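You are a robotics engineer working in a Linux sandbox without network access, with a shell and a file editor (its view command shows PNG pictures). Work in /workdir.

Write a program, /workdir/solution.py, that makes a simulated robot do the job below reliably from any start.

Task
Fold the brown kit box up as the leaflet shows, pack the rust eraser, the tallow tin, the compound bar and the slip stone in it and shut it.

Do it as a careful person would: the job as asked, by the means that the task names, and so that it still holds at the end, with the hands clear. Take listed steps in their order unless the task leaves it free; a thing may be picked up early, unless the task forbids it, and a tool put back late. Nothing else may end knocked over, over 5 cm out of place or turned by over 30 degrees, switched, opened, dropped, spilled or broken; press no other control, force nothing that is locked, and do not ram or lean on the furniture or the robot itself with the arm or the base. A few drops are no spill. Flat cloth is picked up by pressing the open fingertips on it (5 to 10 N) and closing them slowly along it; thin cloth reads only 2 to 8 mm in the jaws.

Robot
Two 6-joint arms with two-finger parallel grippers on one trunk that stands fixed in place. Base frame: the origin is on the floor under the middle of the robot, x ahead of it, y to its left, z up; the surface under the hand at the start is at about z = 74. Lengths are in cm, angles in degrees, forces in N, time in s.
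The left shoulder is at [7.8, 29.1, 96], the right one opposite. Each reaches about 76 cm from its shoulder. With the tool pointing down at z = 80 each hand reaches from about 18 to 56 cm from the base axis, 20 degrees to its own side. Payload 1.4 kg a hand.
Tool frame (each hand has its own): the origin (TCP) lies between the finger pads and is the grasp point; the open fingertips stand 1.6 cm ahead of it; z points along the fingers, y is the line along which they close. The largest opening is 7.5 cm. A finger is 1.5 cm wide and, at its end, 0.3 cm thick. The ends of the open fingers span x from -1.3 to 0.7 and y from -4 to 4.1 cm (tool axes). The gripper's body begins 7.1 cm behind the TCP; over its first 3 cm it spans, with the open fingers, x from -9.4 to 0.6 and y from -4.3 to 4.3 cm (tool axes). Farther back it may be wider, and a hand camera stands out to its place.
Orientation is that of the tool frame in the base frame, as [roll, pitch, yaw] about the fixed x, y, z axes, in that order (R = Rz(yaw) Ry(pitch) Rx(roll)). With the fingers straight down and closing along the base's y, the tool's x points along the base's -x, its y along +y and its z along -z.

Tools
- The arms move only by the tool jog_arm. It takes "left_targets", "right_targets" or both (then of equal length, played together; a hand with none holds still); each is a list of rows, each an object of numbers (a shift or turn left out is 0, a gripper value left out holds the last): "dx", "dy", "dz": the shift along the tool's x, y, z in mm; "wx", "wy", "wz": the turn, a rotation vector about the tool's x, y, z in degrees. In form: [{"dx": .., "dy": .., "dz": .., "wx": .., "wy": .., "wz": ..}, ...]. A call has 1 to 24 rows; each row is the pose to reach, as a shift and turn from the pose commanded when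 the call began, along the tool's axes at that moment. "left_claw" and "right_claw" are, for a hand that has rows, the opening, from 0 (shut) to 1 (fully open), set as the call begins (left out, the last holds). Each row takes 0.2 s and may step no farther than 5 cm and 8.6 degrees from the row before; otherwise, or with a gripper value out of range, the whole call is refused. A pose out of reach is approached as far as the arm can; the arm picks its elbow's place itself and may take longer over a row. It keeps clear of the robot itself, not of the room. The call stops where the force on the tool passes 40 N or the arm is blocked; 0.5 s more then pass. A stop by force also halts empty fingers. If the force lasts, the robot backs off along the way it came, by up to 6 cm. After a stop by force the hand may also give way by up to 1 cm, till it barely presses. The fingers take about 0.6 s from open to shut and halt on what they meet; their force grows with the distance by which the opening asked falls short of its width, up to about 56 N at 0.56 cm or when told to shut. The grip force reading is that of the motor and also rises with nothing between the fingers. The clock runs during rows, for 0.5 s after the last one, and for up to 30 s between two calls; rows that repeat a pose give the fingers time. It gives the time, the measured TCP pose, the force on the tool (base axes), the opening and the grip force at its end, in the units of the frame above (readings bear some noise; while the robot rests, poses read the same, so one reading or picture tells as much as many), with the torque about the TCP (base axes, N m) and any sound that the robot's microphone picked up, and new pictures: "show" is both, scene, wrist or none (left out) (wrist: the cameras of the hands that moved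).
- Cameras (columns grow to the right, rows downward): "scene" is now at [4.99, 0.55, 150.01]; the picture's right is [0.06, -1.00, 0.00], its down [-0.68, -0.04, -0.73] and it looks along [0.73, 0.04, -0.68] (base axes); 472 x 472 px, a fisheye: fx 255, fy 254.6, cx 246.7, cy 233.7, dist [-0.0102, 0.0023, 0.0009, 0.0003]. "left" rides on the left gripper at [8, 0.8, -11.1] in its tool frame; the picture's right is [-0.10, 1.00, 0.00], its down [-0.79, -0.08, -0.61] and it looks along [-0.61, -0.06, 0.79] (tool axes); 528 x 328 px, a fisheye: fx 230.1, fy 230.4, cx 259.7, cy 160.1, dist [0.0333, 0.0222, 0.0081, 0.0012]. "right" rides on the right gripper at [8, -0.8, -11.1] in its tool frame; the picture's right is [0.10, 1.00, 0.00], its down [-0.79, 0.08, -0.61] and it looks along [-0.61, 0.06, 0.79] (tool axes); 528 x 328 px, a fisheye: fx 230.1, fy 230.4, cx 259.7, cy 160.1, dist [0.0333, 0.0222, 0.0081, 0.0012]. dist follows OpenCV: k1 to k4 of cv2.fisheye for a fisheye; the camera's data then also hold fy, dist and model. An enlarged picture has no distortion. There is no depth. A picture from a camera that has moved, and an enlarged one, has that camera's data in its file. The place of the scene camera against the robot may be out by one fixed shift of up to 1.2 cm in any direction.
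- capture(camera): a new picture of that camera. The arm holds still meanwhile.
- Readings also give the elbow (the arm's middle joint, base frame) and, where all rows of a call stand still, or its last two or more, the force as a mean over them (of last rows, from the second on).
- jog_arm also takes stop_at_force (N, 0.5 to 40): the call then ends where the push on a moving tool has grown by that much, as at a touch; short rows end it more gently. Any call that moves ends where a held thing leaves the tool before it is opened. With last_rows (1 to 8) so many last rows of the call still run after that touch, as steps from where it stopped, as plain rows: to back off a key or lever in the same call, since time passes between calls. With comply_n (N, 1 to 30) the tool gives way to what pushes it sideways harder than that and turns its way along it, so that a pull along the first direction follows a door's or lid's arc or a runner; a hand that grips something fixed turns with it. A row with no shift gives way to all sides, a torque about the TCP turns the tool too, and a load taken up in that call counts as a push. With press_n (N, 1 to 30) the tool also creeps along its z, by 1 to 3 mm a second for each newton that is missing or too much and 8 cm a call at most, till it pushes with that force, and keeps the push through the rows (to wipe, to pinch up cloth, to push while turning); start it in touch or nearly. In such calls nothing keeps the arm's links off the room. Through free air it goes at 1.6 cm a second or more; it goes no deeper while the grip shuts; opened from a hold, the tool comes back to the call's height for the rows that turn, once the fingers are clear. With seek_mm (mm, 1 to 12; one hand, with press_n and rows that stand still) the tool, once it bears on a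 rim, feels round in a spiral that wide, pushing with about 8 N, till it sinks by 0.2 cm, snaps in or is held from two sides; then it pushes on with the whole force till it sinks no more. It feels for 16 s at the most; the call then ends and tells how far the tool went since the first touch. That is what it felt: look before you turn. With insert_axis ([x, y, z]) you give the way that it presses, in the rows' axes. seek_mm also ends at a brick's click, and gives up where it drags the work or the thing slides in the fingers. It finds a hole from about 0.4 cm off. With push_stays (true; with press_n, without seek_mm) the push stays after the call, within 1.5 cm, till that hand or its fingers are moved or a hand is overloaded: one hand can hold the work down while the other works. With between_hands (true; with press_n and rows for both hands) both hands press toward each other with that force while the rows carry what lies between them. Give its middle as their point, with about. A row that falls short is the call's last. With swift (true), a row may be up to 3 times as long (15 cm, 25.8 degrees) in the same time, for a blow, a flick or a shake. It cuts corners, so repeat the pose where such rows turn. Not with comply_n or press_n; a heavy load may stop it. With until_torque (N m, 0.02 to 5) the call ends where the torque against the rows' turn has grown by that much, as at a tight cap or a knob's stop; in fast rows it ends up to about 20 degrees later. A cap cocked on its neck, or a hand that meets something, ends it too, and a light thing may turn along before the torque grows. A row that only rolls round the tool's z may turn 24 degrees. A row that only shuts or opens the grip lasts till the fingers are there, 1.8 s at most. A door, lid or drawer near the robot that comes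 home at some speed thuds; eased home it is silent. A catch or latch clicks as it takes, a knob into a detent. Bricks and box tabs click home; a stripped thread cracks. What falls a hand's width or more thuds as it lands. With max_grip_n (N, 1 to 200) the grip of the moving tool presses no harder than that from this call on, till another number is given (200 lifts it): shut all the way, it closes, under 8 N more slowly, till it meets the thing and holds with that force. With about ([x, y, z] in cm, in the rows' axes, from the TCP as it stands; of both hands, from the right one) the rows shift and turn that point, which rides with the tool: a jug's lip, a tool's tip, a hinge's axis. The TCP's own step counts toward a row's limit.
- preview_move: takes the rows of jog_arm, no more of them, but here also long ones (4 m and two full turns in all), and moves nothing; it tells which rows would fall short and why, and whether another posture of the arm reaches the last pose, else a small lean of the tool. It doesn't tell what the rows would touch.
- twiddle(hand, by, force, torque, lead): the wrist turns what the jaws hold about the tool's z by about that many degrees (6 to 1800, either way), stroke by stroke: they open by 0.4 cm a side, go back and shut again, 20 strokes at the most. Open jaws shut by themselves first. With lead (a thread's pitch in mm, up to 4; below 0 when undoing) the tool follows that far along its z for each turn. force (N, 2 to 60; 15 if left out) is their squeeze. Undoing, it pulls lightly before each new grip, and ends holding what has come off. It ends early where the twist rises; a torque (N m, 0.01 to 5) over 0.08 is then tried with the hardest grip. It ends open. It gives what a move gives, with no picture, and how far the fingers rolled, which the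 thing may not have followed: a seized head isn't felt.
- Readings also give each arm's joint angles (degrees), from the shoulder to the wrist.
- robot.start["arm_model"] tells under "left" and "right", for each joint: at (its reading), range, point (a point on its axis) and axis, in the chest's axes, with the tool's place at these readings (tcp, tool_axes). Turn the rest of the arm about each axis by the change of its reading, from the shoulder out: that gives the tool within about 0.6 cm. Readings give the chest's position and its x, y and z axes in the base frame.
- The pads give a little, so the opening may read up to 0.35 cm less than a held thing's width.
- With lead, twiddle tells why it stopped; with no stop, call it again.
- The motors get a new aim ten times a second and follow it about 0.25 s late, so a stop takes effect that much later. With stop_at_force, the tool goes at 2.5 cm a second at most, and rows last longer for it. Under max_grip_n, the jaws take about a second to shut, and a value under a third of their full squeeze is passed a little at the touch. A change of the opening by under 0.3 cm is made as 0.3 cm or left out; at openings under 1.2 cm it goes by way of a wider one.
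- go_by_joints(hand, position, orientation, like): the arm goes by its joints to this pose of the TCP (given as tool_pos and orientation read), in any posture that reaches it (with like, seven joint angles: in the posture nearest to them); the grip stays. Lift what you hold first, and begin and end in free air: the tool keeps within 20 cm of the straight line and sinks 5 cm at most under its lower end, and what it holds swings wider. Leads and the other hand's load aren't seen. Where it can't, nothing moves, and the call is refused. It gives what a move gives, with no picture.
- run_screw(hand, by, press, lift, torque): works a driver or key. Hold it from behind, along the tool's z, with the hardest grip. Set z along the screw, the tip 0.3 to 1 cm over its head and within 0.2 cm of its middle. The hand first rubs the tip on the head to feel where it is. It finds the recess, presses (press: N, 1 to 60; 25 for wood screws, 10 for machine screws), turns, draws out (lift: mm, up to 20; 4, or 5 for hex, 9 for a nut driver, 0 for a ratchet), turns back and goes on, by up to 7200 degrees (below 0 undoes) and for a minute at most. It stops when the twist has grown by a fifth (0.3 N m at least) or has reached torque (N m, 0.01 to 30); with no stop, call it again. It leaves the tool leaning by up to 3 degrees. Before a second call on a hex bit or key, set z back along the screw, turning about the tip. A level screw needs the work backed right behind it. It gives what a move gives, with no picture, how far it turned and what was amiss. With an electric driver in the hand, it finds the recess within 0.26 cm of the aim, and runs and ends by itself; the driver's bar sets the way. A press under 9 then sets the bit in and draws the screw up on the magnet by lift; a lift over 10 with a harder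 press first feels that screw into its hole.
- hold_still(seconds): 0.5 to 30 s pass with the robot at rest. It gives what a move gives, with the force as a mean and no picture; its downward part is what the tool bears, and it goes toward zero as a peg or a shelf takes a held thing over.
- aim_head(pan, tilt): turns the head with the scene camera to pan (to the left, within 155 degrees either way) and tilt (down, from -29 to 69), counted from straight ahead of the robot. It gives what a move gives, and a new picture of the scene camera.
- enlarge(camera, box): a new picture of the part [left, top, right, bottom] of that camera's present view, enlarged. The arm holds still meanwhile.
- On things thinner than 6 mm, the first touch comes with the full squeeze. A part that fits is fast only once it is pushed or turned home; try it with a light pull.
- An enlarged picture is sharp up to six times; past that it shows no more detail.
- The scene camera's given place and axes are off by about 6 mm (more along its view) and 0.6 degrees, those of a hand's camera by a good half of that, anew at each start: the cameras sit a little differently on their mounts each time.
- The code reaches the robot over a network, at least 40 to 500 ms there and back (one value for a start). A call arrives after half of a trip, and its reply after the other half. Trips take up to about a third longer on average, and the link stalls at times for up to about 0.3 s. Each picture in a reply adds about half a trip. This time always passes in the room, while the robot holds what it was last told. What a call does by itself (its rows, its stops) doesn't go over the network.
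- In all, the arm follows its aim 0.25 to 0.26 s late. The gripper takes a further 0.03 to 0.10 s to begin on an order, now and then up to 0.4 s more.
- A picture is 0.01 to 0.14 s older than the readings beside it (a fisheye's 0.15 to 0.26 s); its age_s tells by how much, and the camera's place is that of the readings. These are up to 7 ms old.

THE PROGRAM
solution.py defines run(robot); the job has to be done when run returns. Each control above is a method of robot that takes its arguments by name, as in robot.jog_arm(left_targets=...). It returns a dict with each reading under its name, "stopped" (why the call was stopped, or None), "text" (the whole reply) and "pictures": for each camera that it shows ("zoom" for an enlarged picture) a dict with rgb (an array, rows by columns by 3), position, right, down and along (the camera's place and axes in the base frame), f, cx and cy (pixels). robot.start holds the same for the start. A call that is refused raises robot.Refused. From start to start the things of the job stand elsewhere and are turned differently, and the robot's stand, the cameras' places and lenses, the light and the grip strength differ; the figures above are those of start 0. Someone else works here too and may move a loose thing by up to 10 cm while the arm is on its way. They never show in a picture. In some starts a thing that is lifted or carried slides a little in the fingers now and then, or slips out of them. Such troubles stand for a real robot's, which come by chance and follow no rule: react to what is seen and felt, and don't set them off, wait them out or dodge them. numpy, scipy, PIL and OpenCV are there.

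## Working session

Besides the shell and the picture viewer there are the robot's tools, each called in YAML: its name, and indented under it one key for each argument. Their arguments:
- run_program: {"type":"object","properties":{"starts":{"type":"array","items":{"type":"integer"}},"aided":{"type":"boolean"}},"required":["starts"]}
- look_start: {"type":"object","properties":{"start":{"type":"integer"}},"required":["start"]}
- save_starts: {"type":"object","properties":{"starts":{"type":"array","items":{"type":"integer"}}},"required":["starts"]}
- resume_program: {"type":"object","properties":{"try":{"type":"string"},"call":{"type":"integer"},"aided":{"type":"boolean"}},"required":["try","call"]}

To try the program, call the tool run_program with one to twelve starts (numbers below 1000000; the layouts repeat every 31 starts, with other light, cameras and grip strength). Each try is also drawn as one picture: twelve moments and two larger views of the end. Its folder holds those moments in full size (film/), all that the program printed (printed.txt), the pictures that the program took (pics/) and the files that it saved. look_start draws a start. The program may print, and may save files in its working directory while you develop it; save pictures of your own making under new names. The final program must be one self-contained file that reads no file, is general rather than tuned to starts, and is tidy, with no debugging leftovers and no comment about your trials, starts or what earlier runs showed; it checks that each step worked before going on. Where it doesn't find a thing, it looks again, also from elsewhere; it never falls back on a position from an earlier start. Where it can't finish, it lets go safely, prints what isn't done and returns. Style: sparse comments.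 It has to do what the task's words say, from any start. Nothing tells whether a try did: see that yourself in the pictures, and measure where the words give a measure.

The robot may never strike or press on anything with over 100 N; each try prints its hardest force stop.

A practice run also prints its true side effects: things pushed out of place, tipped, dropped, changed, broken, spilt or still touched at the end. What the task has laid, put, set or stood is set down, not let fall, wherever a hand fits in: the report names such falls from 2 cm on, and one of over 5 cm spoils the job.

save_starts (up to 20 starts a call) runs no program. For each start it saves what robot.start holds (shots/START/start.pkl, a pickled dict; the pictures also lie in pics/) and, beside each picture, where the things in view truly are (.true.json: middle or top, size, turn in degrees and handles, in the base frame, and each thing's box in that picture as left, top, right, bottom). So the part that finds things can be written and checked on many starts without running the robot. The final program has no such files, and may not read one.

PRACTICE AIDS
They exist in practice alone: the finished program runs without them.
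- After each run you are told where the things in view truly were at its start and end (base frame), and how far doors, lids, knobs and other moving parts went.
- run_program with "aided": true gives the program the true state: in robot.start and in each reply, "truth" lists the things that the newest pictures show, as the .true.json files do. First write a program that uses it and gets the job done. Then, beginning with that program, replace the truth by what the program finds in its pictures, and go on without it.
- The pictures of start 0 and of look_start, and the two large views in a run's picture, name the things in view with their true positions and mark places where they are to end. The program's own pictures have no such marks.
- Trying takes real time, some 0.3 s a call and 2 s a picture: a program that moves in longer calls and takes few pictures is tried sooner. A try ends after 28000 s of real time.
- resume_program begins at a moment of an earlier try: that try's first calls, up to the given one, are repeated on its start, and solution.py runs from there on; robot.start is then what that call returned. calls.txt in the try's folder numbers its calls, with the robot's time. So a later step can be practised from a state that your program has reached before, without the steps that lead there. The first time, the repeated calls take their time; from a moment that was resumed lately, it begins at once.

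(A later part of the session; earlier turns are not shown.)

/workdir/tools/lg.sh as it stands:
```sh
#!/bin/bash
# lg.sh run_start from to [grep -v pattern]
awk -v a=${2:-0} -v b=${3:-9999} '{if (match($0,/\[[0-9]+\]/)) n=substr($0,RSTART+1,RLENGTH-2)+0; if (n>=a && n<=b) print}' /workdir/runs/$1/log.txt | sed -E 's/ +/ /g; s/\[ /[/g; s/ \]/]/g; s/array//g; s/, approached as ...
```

run_program:
  starts: [644,687,656]
  aided: true

```text
start 644: the program ran to its end; ended at 395 s after 196 calls; force stops 0; side effects: none; picture: runs/090_start644/film.png
truly, at the start (base frame, cm): brown kit box middle [54.5, -6.9, 74.1], turned 35.0 degrees; rust eraser middle [56.6, 38.8, 75.0], turned 177.0 degrees; brown kit box inside top [54.4, -6.8, 74.3], turned 35.0 degrees; tallow tin middle [43.2, -37.4, 75.0], turned 18.0 degrees; compound bar middle [49.8, 49.7, 75.0], turned 130.0 degrees; slip stone middle [53.9, -31.9, 74.9], turned -163.0 degrees; brown kit box left side middle [44.3, -14.0, 74.1], turned to 0.0 degrees (shut 90.0, open 0.0); brown kit box left back ear middle [37.9, -4.7, 74.1], turned to 0.0 degrees (shut 90.0, open 0.0); brown kit box left front ear middle [50.8, -23.2, 74.1], turned to -0.0 degrees (shut 90.0, open 0.0); brown kit box left lid wing middle [32.3, 5.3, 74.1], turned to 0.0 degrees (shut 90.0, open 0.0); brown kit box back wall middle [48.0, 2.5, 74.1], turned to -0.0 degrees (shut 90.0, open 0.0); brown kit box front wall middle [61.0, -16.3, 74.1], turned to -0.0 degrees (shut 90.0, open 0.0); brown kit box wall top middle [62.8, -18.8, 74.1], turned to -0.0 degrees (shut 90.0, open 0.0); brown kit box inner wall middle [64.5, -21.3, 74.1], turned to -0.0 degrees (shut 90.0, open 0.0); brown kit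 box lid middle [41.8, 11.5, 74.1], turned to -0.0 degrees (shut 90.0, open 0.0); brown kit box lid flap middle [35.9, 20.0, 74.1], turned to 0.0 degrees (shut 90.0, open 0.0)
truly, at the end (base frame, cm): brown kit box middle [44.8, -6.7, 74.1], turned 4.0 degrees; rust eraser middle [56.6, 38.8, 75.0], turned 177.0 degrees; brown kit box inside top [44.8, -6.5, 74.3], turned 4.0 degrees; tallow tin middle [43.2, -37.4, 75.0], turned 18.0 degrees; compound bar middle [49.8, 49.7, 75.0], turned 130.0 degrees; slip stone middle [51.1, -41.9, 74.9], turned 165.0 degrees; brown kit box lid flap middle [42.6, 26.0, 74.2], turned to 0.2 degrees (shut 90.0, open 0.0); brown kit box left front ear middle [35.0, -18.6, 76.7], turned to -6.2 degrees (shut 90.0, open 0.0); brown kit box inner wall middle [46.1, -24.2, 74.2], turned to -0.0 degrees (shut 90.0, open 0.0); brown kit box left lid wing middle [32.0, 15.2, 74.2], turned to 0.0 degrees (shut 90.0, open 0.0); brown kit box wall top middle [45.8, -21.2, 74.2], turned to 0.2 degrees (shut 90.0, open 0.0); brown kit box lid middle [43.3, 15.6, 74.2], turned to -0.0 degrees (shut 90.0, open 0.0); brown kit box front wall middle [45.6, -18.1, 74.2], turned to 0.0 degrees (shut 90.0, open 0.0); brown kit box left side middle [34.5, -7.4, 76.8], turned to 75.7 degrees (shut 90.0, open 0.0); brown kit box right front ear middle [55.6, -17.2, 76.9], turned to -0.8 degrees (shut 90.0, open 0.0); brown kit box left back ear middle [33.5, 3.8, 76.7], turned to -6.2 degrees (shut 90.0, open 0.0)
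truly, parts that move: brown kit box left side turns from 90 (shut) to 0 (open) degrees: 0 at the start, -3 to 142.6 on the way, 75.7 at the end; brown kit box left back ear turns from 90 (shut) to 0 (open) degrees: 0 at the start, -17.8 to 0 on the way, -6.2 at the end; brown kit box left front ear turns from 90 (shut) to 0 (open) degrees: -0 at the start, -17.8 to 0.1 on the way, -6.2 at the end; brown kit box left lid wing turns from 90 (shut) to 0 (open) degrees: 0 at the start, 0 to 0 on the way, 0 at the end; brown kit box back wall turns from 90 (shut) to 0 (open) degrees: -0 at the start, -0.1 to 10.6 on the way, 0 at the end; brown kit box front wall turns from 90 (shut) to 0 (open) degrees: -0 at the start, -0 to 0.2 on the way, 0 at the end; brown kit box wall top turns from 90 (shut) to 0 (open) degrees: -0 at the start, -0 to 0.2 on the way, 0.2 at the end; brown kit box inner wall turns from 90 (shut) to 0 (open) degrees: -0 at the start, -0 to -0 on the way, -0 at the end

start 687: the program ran to its end; ended at 1361 s after 665 calls; force stops 1, the hardest at 40 N; side effects: none; picture: runs/090_start687/film.png
truly, at the start (base frame, cm): brown kit box middle [52.1, 3.3, 74.1], turned 23.0 degrees; rust eraser middle [73.7, 44.6, 75.0], turned 52.0 degrees; brown kit box inside top [52.0, 3.5, 74.3], turned 23.0 degrees; tallow tin middle [54.4, -45.9, 75.0], turned 108.0 degrees; compound bar middle [44.1, 33.0, 75.3], turned 144.0 degrees; slip stone middle [68.3, -43.2, 74.9], turned 129.0 degrees; brown kit box lid flap middle [39.2, 33.5, 74.1], turned to 0.0 degrees (shut 90.0, open 0.0); brown kit box left lid wing middle [32.8, 19.8, 74.1], turned to 0.0 degrees (shut 90.0, open 0.0); brown kit box lid middle [43.3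, 23.9, 74.1], turned to -0.0 degrees (shut 90.0, open 0.0); brown kit box right lid wing middle [53.6, 28.7, 74.1], turned to 0.0 degrees (shut 90.0, open 0.0); post cap middle [46.5, 70.0, 74.8], turned -90.0 degrees; post cap middle [51.7, 70.0, 74.8], turned -90.0 degrees; brown kit box left back ear middle [36.3, 8.8, 74.1], turned to 0.0 degrees (shut 90.0, open 0.0); brown kit box back wall middle [47.6, 13.9, 74.1], turned to 0.0 degrees (shut 90.0, open 0.0)
truly, at the end (base frame, cm): brown kit box middle [44.6, -7.1, 74.1], turned -4.0 degrees; brown kit box wall top middle [44.0, -15.4, 79.7], turned to 80.7 degrees (shut 90.0, open 0.0); brown kit box front wall middle [44.0, -15.7, 76.9], turned to 89.6 degrees (shut 90.0, open 0.0); brown kit box inner wall middle [44.0, -15.0, 77.1], turned to 98.5 degrees (shut 90.0, open 0.0); brown kit box lid flap middle [44.0, -14.6, 76.7], turned to 85.4 degrees (shut 90.0, open 0.0); brown kit box left side middle [35.0, -6.3, 76.9], turned to 89.7 degrees (shut 90.0, open 0.0); brown kit box left lid wing middle [35.5, -5.9, 77.2], turned to 91.6 degrees (shut 90.0, open 0.0); brown kit box lid middle [44.7, -6.4, 79.3], turned to 94.4 degrees (shut 90.0, open 0.0); brown kit box left back ear middle [38.5, 1.7, 76.9], turned to 89.9 degrees (shut 90.0, open 0.0); brown kit box right lid wing middle [53.6, -7.3, 77.2], turned to 95.3 degrees (shut 90.0, open 0.0); brown kit box right side middle [54.3, -7.8, 76.9], turned to 89.7 degrees (shut 90.0, open 0.0); brown kit box back wall middle [45.3, 1.7, 76.9], turned to 87.9 degrees (shut 90.0, open 0.0); post cap middle [46.5, 70.0, 74.8], turned -90.0 degrees
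truly, parts that move: brown kit box lid flap turns from 90 (shut) to 0 (open) degrees: 0 at the start, -0.1 to 113.2 on the way, 85.4 at the end; brown kit box left lid wing turns from 90 (shut) to 0 (open) degrees: 0 at the start, -3.1 to 161.4 on the way, 91.6 at the end; brown kit box lid turns from 90 (shut) to 0 (open) degrees: -0 at the start, -1 to 94.4 on the way, 94.4 at the end; brown kit box right lid wing turns from 90 (shut) to 0 (open) degrees: 0 at the start, 0 to 167.4 on the way, 95.3 at the end; brown kit box left back ear turns from 90 (shut) to 0 (open) degrees: 0 at the start, -26 to 166.5 on the way, 89.9 at the end; brown kit box back wall turns from 90 (shut) to 0 (open) degrees: 0 at the start, -5 to 90.5 on the way, 87.9 at the end; brown kit box left front ear turns from 90 (shut) to 0 (open) degrees: 0 at the start, -26 to 167.6 on the way, 89.6 at the end; brown kit box right back ear turns from 90 (shut) to 0 (open) degrees: 0 at the start, -25.9 to 164.7 on the way, 89.4 at the end

start 656: the program ran to its end; ended at 1345 s after 612 calls; force stops 0; side effects: none; picture: runs/090_start656/film.png
truly, at the start (base frame, cm): brown kit box middle [52.1, 3.3, 74.1], turned 23.0 degrees; rust eraser middle [73.7, 44.6, 75.0], turned 52.0 degrees; brown kit box inside top [52.0, 3.5, 74.3], turned 23.0 degrees; tallow tin middle [54.4, -45.9, 75.0], turned 108.0 degrees; compound bar middle [44.1, 33.0, 75.3], turned 144.0 degrees; slip stone middle [68.3, -43.2, 74.9], turned 129.0 degrees; brown kit box left back ear middle [36.3, 8.8, 74.1], turned to 0.0 degrees (shut 90.0, open 0.0); brown kit box left lid wing middle [32.8, 19.8, 74.1], turned to 0.0 degrees (shut 90.0, open 0.0); brown kit box back wall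 middle [47.6, 13.9, 74.1], turned to 0.0 degrees (shut 90.0, open 0.0); brown kit box lid middle [43.3, 23.9, 74.1], turned to -0.0 degrees (shut 90.0, open 0.0); brown kit box left side middle [40.7, -1.5, 74.1], turned to 0.0 degrees (shut 90.0, open 0.0); brown kit box lid flap middle [39.2, 33.5, 74.1], turned to 0.0 degrees (shut 90.0, open 0.0); brown kit box right lid wing middle [53.6, 28.7, 74.1], turned to 0.0 degrees (shut 90.0, open 0.0); brown kit box left front ear middle [45.1, -11.9, 74.1], turned to 0.0 degrees (shut 90.0, open 0.0); brown kit box right back ear middle [59.1, 18.6, 74.1], turned to 0.0 degrees (shut 90.0, open 0.0); brown kit box front wall middle [56.6, -7.2, 74.1], turned to -0.0 degrees (shut 90.0, open 0.0)
truly, at the end (base frame, cm): brown kit box middle [41.9, -3.7, 74.1], turned -7.0 degrees; brown kit box wall top middle [40.8, -11.9, 79.7], turned to 81.1 degrees (shut 90.0, open 0.0); brown kit box left front ear middle [34.1, -11.1, 76.9], turned to 89.6 degrees (shut 90.0, open 0.0); brown kit box front wall middle [40.8, -12.3, 76.9], turned to 89.6 degrees (shut 90.0, open 0.0); brown kit box inner wall middle [40.9, -11.6, 77.0], turned to 98.1 degrees (shut 90.0, open 0.0); brown kit box lid flap middle [40.9, -11.1, 76.7], turned to 85.4 degrees (shut 90.0, open 0.0); brown kit box left side middle [32.3, -2.4, 76.9], turned to 89.7 degrees (shut 90.0, open 0.0); brown kit box left lid wing middle [33.0, -2.1, 77.2], turned to 93.4 degrees (shut 90.0, open 0.0); brown kit box lid middle [42.0, -3.0, 79.3], turned to 94.5 degrees (shut 90.0, open 0.0); brown kit box left back ear middle [36.3, 5.5, 76.9], turned to 89.5 degrees (shut 90.0, open 0.0); brown kit box back wall middle [43.0, 5.0, 76.9], turned to 87.9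 degrees (shut 90.0, open 0.0); brown kit box right lid wing middle [50.8, -4.4, 77.2], turned to 96.2 degrees (shut 90.0, open 0.0); brown kit box right side middle [51.5, -4.9, 76.9], turned to 89.7 degrees (shut 90.0, open 0.0); post cap middle [46.5, 70.0, 74.8], turned -90.0 degrees
truly, parts that move: brown kit box left back ear turns from 90 (shut) to 0 (open) degrees: 0 at the start, -28 to 166.7 on the way, 89.5 at the end; brown kit box left lid wing turns from 90 (shut) to 0 (open) degrees: 0 at the start, -4.5 to 162.5 on the way, 93.4 at the end; brown kit box back wall turns from 90 (shut) to 0 (open) degrees: 0 at the start, -4.3 to 90.5 on the way, 87.9 at the end; brown kit box lid turns from 90 (shut) to 0 (open) degrees: -0 at the start, -0.8 to 94.5 on the way, 94.5 at the end; brown kit box left side turns from 90 (shut) to 0 (open) degrees: 0 at the start, -2.7 to 147 on the way, 89.7 at the end; brown kit box lid flap turns from 90 (shut) to 0 (open) degrees: 0 at the start, 0 to 121.6 on the way, 85.4 at the end; brown kit box right lid wing turns from 90 (shut) to 0 (open) degrees: 0 at the start, 0 to 167.5 on the way, 96.2 at the end; brown kit box left front ear turns from 90 (shut) to 0 (open) degrees: 0 at the start, -28.1 to 168.4 on the way, 89.6 at the end
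```

```bash
cd /workdir && head -2 runs/090_start644/log.txt | cut -c1-200; tools/lg.sh 090_start644 85 200; echo; head -1 runs/090_start687/log.txt | cut -c1-200; tools/lg.sh 090_start687 95 230
```

```text
edge 37.0 leaflet 77.0 box [54.1 -6.5 74. ] 34.39155438519077 [array([56.6, 39.1]), array([ 42.5, -36.8]), array([49.8, 50.1]), array([ 53.2, -31.4])]
calibration [np.int64(6), np.int64(6)]
[86] down r at [16.4 -3.9 0.7] off [0.1 -0.4 0.3] F [0.6 0.8 -3.5] w 7.49
[87] in r at [14.7 -4.1 0.7] off [-0.2 -0.6 0] F [-3.2 1 -2.9] w 7.51
[89] lift: side+ 61 | 41.6 -6.9 2 
[89] 60 r at [11.8 -4.2 4.5] off [-0.1 -0.7 0.4] F [-4.3 1.6 0.8] w 7.51
[108] over: side+ 140, ear+- -11, ear++ -11 | 41.6 -6.9 2 
[108] over r at [6.5 -4 2.5] off [0.7 -0.5 0.2] F [-5.1 1 -10.7] w 7.51
[113] look (41.3 -6.4 2) q=0.86 side+=88: ear+- -1 | 41.5 -6.9 2 
MARK far 113
[121] look (44.1 -6.0 1) q=0.90 : | 44.3 -6.5 1 
[124] hold l at [2.8 4.4 0.7] off [-0.3 0.1 -0.3] F [-2.8 0 -13.9] w 0.0
[126] down r at [-16 -3.6 -0] off [0.4 -0.1 0.3] F [1.3 3.3 -5.1] w 7.51
[127] in r at [-15.1 -3.7 -0.6] off [-0.2 -0.2 0] F [5.1 1.8 -3.2] w 7.51
[129] lift: side- 50, ear++ -1, side+ 83 | 44.9 -6.7 4 
[129] 60 r at [-12.6 -4.3 3.8] off [-0.3 -0.8 -0.3] F [6.4 2.7 0.7] w 7.51
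[141] over: side- 142, ear-- -17, ear-+ -16 | 44.9 -6.7 4 
[141] over r at [-5.9 -3.8 3.1] off [0.4 -0.3 0.6] F [4.8 3.1 -11.8] w 7.51
[146] look (44.7 -6.2 4) q=0.95 side-=83: ear-- -6, side- 85, ear-+ -6 | 44.9 -6.7 4 
[149] hold l at [2.9 4.4 0.7] off [-0.3 0.2 -0.3] F [-2.9 -0 -13.8] w 0.0
[151] down r at [-15.9 -3.6 -0.1] off [0.5 -0.1 0.2] F [0.8 2.3 -3.1] w 7.51
[152] in r at [-11.1 -3.2 1.2] off [3.8 0.3 1.7] F [1.2 1.6 -2.6] w 7.51
[157] over: | 44.9 -6.7 4 
[157] over r at [-5.7 -4.1 2] off [0.4 -0.6 -0.3] F [0.4 0.9 -1.6] w 7.51
[162] look (44.7 -6.2 4) q=0.94 side-=73: side- 76 | 44.9 -6.7 4 
[165] hold l at [2.7 4.4 0.7] off [-0.3 0.2 -0.4] F [-2.9 0.1 -13.6] w 0.0
[167] down r at [-15.8 -3.7 0] off [0.5 -0.2 0.3] F [1.5 3.6 -5.3] w 7.51
[168] in r at [-11.2 -3.4 1.1] off [3.6 0.1 1.7] F [2.2 2.9 -4.8] w 7.51
[173] over: side- 85 | 44.9 -6.7 4 
[173] over r at [-5.6 -4.3 1.8] off [0.4 -0.8 -0.3] F [0.5 1.1 -1.7] w 7.51
[178] look (44.7 -6.2 4) q=0.94 side-=74: side- 76 | 44.9 -6.7 4 
[181] hold l at [2.8 4.4 0.7] off [-0.3 0.2 -0.3] F [-3 0.2 -14.1] w 0.0
[183] down r at [-16 -3.7 -0] off [0.4 -0.2 0.3] F [1.9 3.9 -5.7] w 7.51
[184] in r at [-11.1 -3.3 1.1] off [3.8 0.2 1.7] F [1.1 1.7 -2.5] w 7.51
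[189] over: side- 85 | 44.9 -6.7 4 
[189] over r at [-5.5 -4.1 1.8] off [0.4 -0.6 -0.1] F [0.8 1.4 -2.7] w 7.51
[194] look (44.6 -6.2 4) q=0.94 side-=74: side- 76 | 44.8 -6.7 4 
Stopped: the side does not stay folded. Not done: the side walls, the ears, the front wall, the back wall, the wings and the flap, packing, shutting t

edge 35.5 leaflet 74.5 box [49.9  4.1 74. ] 23.178478422518584 [array([71.8, 45.4]), array([ 52.2, -44.8]), array([42.2, 33.8]), array([ 66.2, -42.2])]
[99] look (41.4 -6.0 3) q=0.92 side+=7: wing+ 1, side- 1, back 0 | 43.5 -6.8 2 
[102] hold l at [-0.2 4.5 0.4] off [-0.1 0.3 -0.4] F [2.2 0.7 -14.6] w 0.0
[104] down r at [16.1 -3.8 0.7] off [-0.3 -0.3 0.2] F [0.4 0.8 -4.5] w 7.5
[105] in r at [14.5 -3.8 0.6] off [-0.3 -0.3 -0.1] F [-3.9 0.7 -3.3] w 7.5
[107] lift: side+ 66 | 43.4 -6.8 2 
[107] 60 r at [11.3 -3.9 4.6] off [-0.5 -0.4 0.5] F [-4.1 1.2 0.3] w 7.5
[124] over: side+ 144, ear+- -20, ear++ -20 | 43.3 -6.8 2 
[124] over r at [5.9 -3.8 2.4] off [0 -0.3 0.1] F [-5.2 0.7 -13.7] w 7.5
[129] look (41.2 -6.0 2) q=0.92 side+=88: ear+- -11 | 43.3 -6.8 2 
MARK far 129
[141] look (42.3 -6.0 1) q=0.94 : | 44.4 -6.8 1 
[144] hold l at [2.5 4.3 0.4] off [-0.4 0.1 -0.4] F [-3.2 0.6 -13.9] w 0.0
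[146] down r at [-16.3 -3.4 0.1] off [0.1 0.1 0.4] F [1.7 3.6 -6.7] w 7.5
[147] in r at [-14.9 -3.4 -0.3] off [-0.1 0.1 0.3] F [4.5 1.6 -4] w 7.5
[149] lift: side- 53, side+ 86, ear++ -11 | 45.0 -6.9 3 
[149] 60 r at [-12.1 -3.9 4.3] off [0.1 -0.4 0.2] F [5.9 3 -1.5] w 7.5
[166] over: side- 145, ear-- -24, ear-+ -24 | 45.0 -6.8 4 
[166] over r at [-6 -3.5 2.9] off [0.3 -0 0.4] F [6.1 1.3 -15.1] w 7.5
[171] look (42.9 -6.0 4) q=0.95 side-=86: ear-- -12, side- 87 | 45.0 -6.8 4 
MARK sides 171
[180] look (46.4 -6.1 1) q=0.99 : ear-+ -12 | 48.6 -6.9 1 
[183] clamp l at [-10 3.3 1.9] off [-0.3 0.1 0.1] F [0.2 -0.4 -15.6] w 0.22
[184] ear r at [-14.3 -10.2 2.9] off [0.1 -0 0.4] F [0.6 1.3 -3.8] w 0.0
[185] ear: | 48.8 -6.7 2 
[192] swept: ear-- 140 | 48.8 -6.7 2 
[192] swept r at [-6.8 -5.1 3.1] off [-0.3 1.1 0.6] F [0.2 1 -2.6] w 5.66
[194] pinched: ear-- 168 | 48.8 -6.7 2 
[194] pinched r at [-9.5 -5 3.1] off [-0.4 -0 0.3] F [0.5 0.6 -2.8] w 1.23
[199] look (46.6 -5.9 2) q=0.99 ear--=93: ear-- 92 | 48.8 -6.7 2 
[208] look (43.7 -6.0 1) q=0.96 : | 45.8 -6.8 1 
[211] clamp l at [9.6 3.4 2.1] off [-0.3 0.1 -0.1] F [0.4 -0.3 -13.1] w 0.22
[212] ear r at [14.3 -10.5 2.9] off [-0.2 -0.3 0.4] F [0.1 0.8 -2.6] w 0.0
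[213] ear: side+ 96 | 46.5 -7.5 5 
```

```bash
cd /workdir && head -3 runs/090_start656/log.txt | cut -c1-200; grep MARK runs/090_start656/log.txt runs/090_start687/log.txt | tr '\n' ' '; echo; a=$(grep "MARK creased" runs/090_start656/log.txt | cut -d' ' -f3); b=$(grep "MARK flap" runs/090_start656/log.txt | cut -d' ' -f3); tools/lg.sh 090_start656 $((a-8)) $((b-25));  a=$(grep "MARK back" runs/090_start687/log.txt | cut -d' ' -f3); b=$(grep "MARK flap" runs/090_start687/log.txt | cut -d' ' -f3); tools/lg.sh 090_start687 $((a-1)) $((b-25)); grep -n "40 N\|stopped in" runs/090_start687/log.txt | cut -c1-140; ls runs/089_start656/pics | grep png | tail -8
```

```text
edge 38.5 leaflet 78.0 box [53.3  1.6 74. ] 22.926958986412306 [array([75.1, 42.7]), array([ 55.3, -47.4]), array([45.7, 31.4]), array([ 69.3, -44.8])]
calibration [np.int64(6), np.int64(6)]
[16] look (53.3 1.7 23) q=0.88 :  | 52.1 3.3 23 
runs/090_start656/log.txt:MARK room 53 runs/090_start656/log.txt:MARK ready 82 runs/090_start656/log.txt:MARK far 126 runs/090_start656/log.txt:MARK sides 165 runs/090_start656/log.txt:MARK ears 281 runs/090_start656/log.txt:MARK prefront 304 runs/090_start656/log.txt:MARK front 349 runs/090_start656/log.txt:MARK creased 415 runs/090_start656/log.txt:MARK back 434 runs/090_start656/log.txt:MARK flap 510 runs/090_start656/log.txt:MARK raised 524 runs/090_start656/log.txt:MARK packed 582 runs/090_start687/log.txt:MARK room 53 runs/090_start687/log.txt:MARK ready 86 runs/090_start687/log.txt:MARK far 129 runs/090_start687/log.txt:MARK sides 171 runs/090_start687/log.txt:MARK ears 300 runs/090_start687/log.txt:MARK prefront 324 runs/090_start687/log.txt:MARK front 365 runs/090_start687/log.txt:MARK creased 418 runs/090_start687/log.txt:MARK back 437 runs/090_start687/log.txt:MARK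 flap 532 runs/090_start687/log.txt:MARK raised 546 runs/090_start687/log.txt:MARK packed 635 
[415] look (44.2 -6.0 -1) q=0.91 : | 43.1 -4.3 -1 
MARK creased 415
[418] hold l at [-1.5 11.4 -0.4] off [-0.1 0.1 -0.5] F [0.2 -1.2 -18.1] w 0.0
[420] on r at [-0 -8.4 3.2] off [-0 0.6 0.2] F [-0.4 2.6 0.1] w 0.0
[422] 45: back 48 | 43.1 -1.5 -1 tilt 47
[422] 45 r at [0.3 -0.8 14.8] off [0.3 0.4 0.5] F [-0.6 4.6 -4.8] w 0.0
[422] h l at [-1.5 11.5 -0.4] off [-0.1 0.1 -0.5] F [0.1 -1.1 -18.2] w 0.0
[424] 88: back 90 | 43.2 4.4 -1 tilt 90
[424] 88 r at [0.4 11.7 17.6] off [0.4 0.4 0.4] F [-0.3 0.5 -6.8] w 0.0
[424] h l at [-1.5 11.5 -0.4] off [-0.1 0.1 -0.5] F [0.1 -1.1 -18.2] w 0.0
[427] free: back 24 | 43.1 -3.5 -1 tilt 24
[434] look (44.1 -6.0 -1) q=0.99 back=26: back 27 | 43.0 -4.4 -1 
MARK back 434
[437] hold r at [-0.4 17.9 0.2] off [0.2 -0.3 -0.4] F [2.7 0.2 -14.2] w 0.0
[438] lid held: | 43.0 -3.4 -1 tilt 26
[440] down l at [15.1 25.2 0.6] off [0 0.2 0.1] F [0 -0.7 -3.4] w 7.45
[441] in l at [13.9 25.1 0.6] off [0.3 0.1 -0] F [-4.3 -0.3 -1.9] w 7.49
[443] lift: wing+ 57 | 43.0 -3.4 -1 tilt 26
[443] 60 l at [11.9 25.1 3.7] off [0.3 0.1 0.4] F [-5.3 -0.5 1.9] w 7.49
[451] over: wing+ 167 | 43.0 -3.4 -1 tilt 26
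[451] over l at [5.9 25.2 1.4] off [-0.5 0.2 -0.8] F [-2.8 0.3 -0.6] w 7.49
[460] look (44.2 -6.0 -1) q=0.99 wing+=94: wing+ 97 | 43.0 -4.4 -1 
[463] hold r at [2.8 18.2 0.4] off [-0.3 -0.1 -0.3] F [-1.9 0 -10.5] w 0.0
[464] lid held: | 43.0 -3.4 -1 tilt 27
[466] down l at [-15 25.1 -0.4] off [0.1 0.1 -0.1] F [-0.6 0.7 2.5] w 7.45
[467] in l at [-13.7 25.2 -0.5] off [-0.2 0.2 -0.3] F [2.8 1.2 4] w 7.49
[469] lift: wing- 31 | 42.9 -3.2 -3 tilt 27
[469] 60 l at [-12.3 25.8 2.5] off [-0.9 0.8 -0.9] F [4.6 -0.1 8.4] w 7.49
[479] over: wing- 162 | 41.9 -2.7 -8 tilt 27
[479] over l at [-4.4 25.1 1.6] off [1.7 0.1 0.3] F [-1.7 0.9 -2.7] w 7.45
[437] look (42.5 -6.3 -2) q=0.98 back=27: back 27 | 44.7 -7.0 -3 
MARK back 437
[440] hold r at [-1.8 17.6 0.2] off [0.2 -0.4 -0.3] F [2.4 0.1 -15.8] w 0.0
[441] lid held: | 44.8 -6.1 -3 tilt 25
[443] down l at [14.5 25.2 0.8] off [-0.6 0.2 0.4] F [0.9 -0.8 -5] w 7.48
[444] in l at [11.9 25.1 0.5] off [-1.7 0.1 -0.4] F [-2 -0.4 -2.9] w 7.5
[449] over: wing+ 7 | 44.8 -6.1 -3 tilt 25
[449] over l at [4.4 25.2 0.7] off [-1.5 0.2 -0.6] F [1.5 -0.3 -2] w 7.48
[458] look (42.6 -6.3 -3) q=0.99 wing+=6: | 44.7 -7.1 -3 
[461] hold r at [-1.8 17.7 0.2] off [0.2 -0.3 -0.4] F [2.5 0 -15.4] w 0.0
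[462] lid held: | 44.8 -6.1 -3 tilt 26
[464] down l at [14.9 25 0.6] off [-0.1 0 0.2] F [0.5 -0.2 -3.3] w 7.5
[465] in l at [14.2 25 0.6] off [0.7 -0 -0] F [-4.4 0.3 -1.1] w 7.5
[467] lift: wing+ 51 | 44.8 -6.1 -3 tilt 26
[467] 60 l at [12.4 24.9 3.9] off [0.5 -0.1 0.5] F [-5.2 -0.1 2] w 7.5
[476] over: wing+ 167 | 44.8 -6.1 -3 tilt 26
[476] over l at [5.7 25 1.5] off [-1 0 -0.9] F [-2.8 0.8 -1.1] w 7.5
[485] look (42.6 -6.4 -3) q=0.99 wing+=97: wing+ 96 | 44.8 -7.1 -3 
[488] hold r at [2.8 17.8 0.4] off [-0.2 -0.1 -0.2] F [-1.8 0.1 -11.1] w 0.0
[489] lid held: | 44.8 -6.2 -3 tilt 26
[491] down l at [-15 25 -0.2] off [0.1 0 0.1] F [0.8 -1.4 -2.6] w 7.5
[492] in l at [-13.6 25.1 -0.5] off [-0 0.1 -0] F [3.9 -0.5 -0.1] w 7.5
[494] lift: wing- 36 | 44.6 -6.0 -5 tilt 26
[494] 60 l at [-11.9 25.8 2.7] off [-0.6 0.8 -0.6] F [5.4 -1.4 4.1] w 7.5
[502] over: wing- 161 | 44.6 -6.0 -5 tilt 26
[502] over l at [-5.1 24.8 1.7] off [0.9 -0.2 0.4] F [0.4 0.4 -4.1] w 7.5
55:  [234] stopped in row 5 (right hand): the held thing left the tool; the commanded pose is now the
61:  [257] stopped in row 15 (left hand): the force on the tool passed its limit at 40 N (the reading
97:  [345] stopped in row 2 (right hand): the held thing left the tool; the commanded pose is now the
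100:  [347] stopped in row 3 (right hand): the held thing left the tool; the commanded pose is now the
418_zoom.png
431_zoom.png
448_zoom.png
473_zoom.png
495_zoom.png
514_zoom.png
534_zoom.png
554_zoom.png
```

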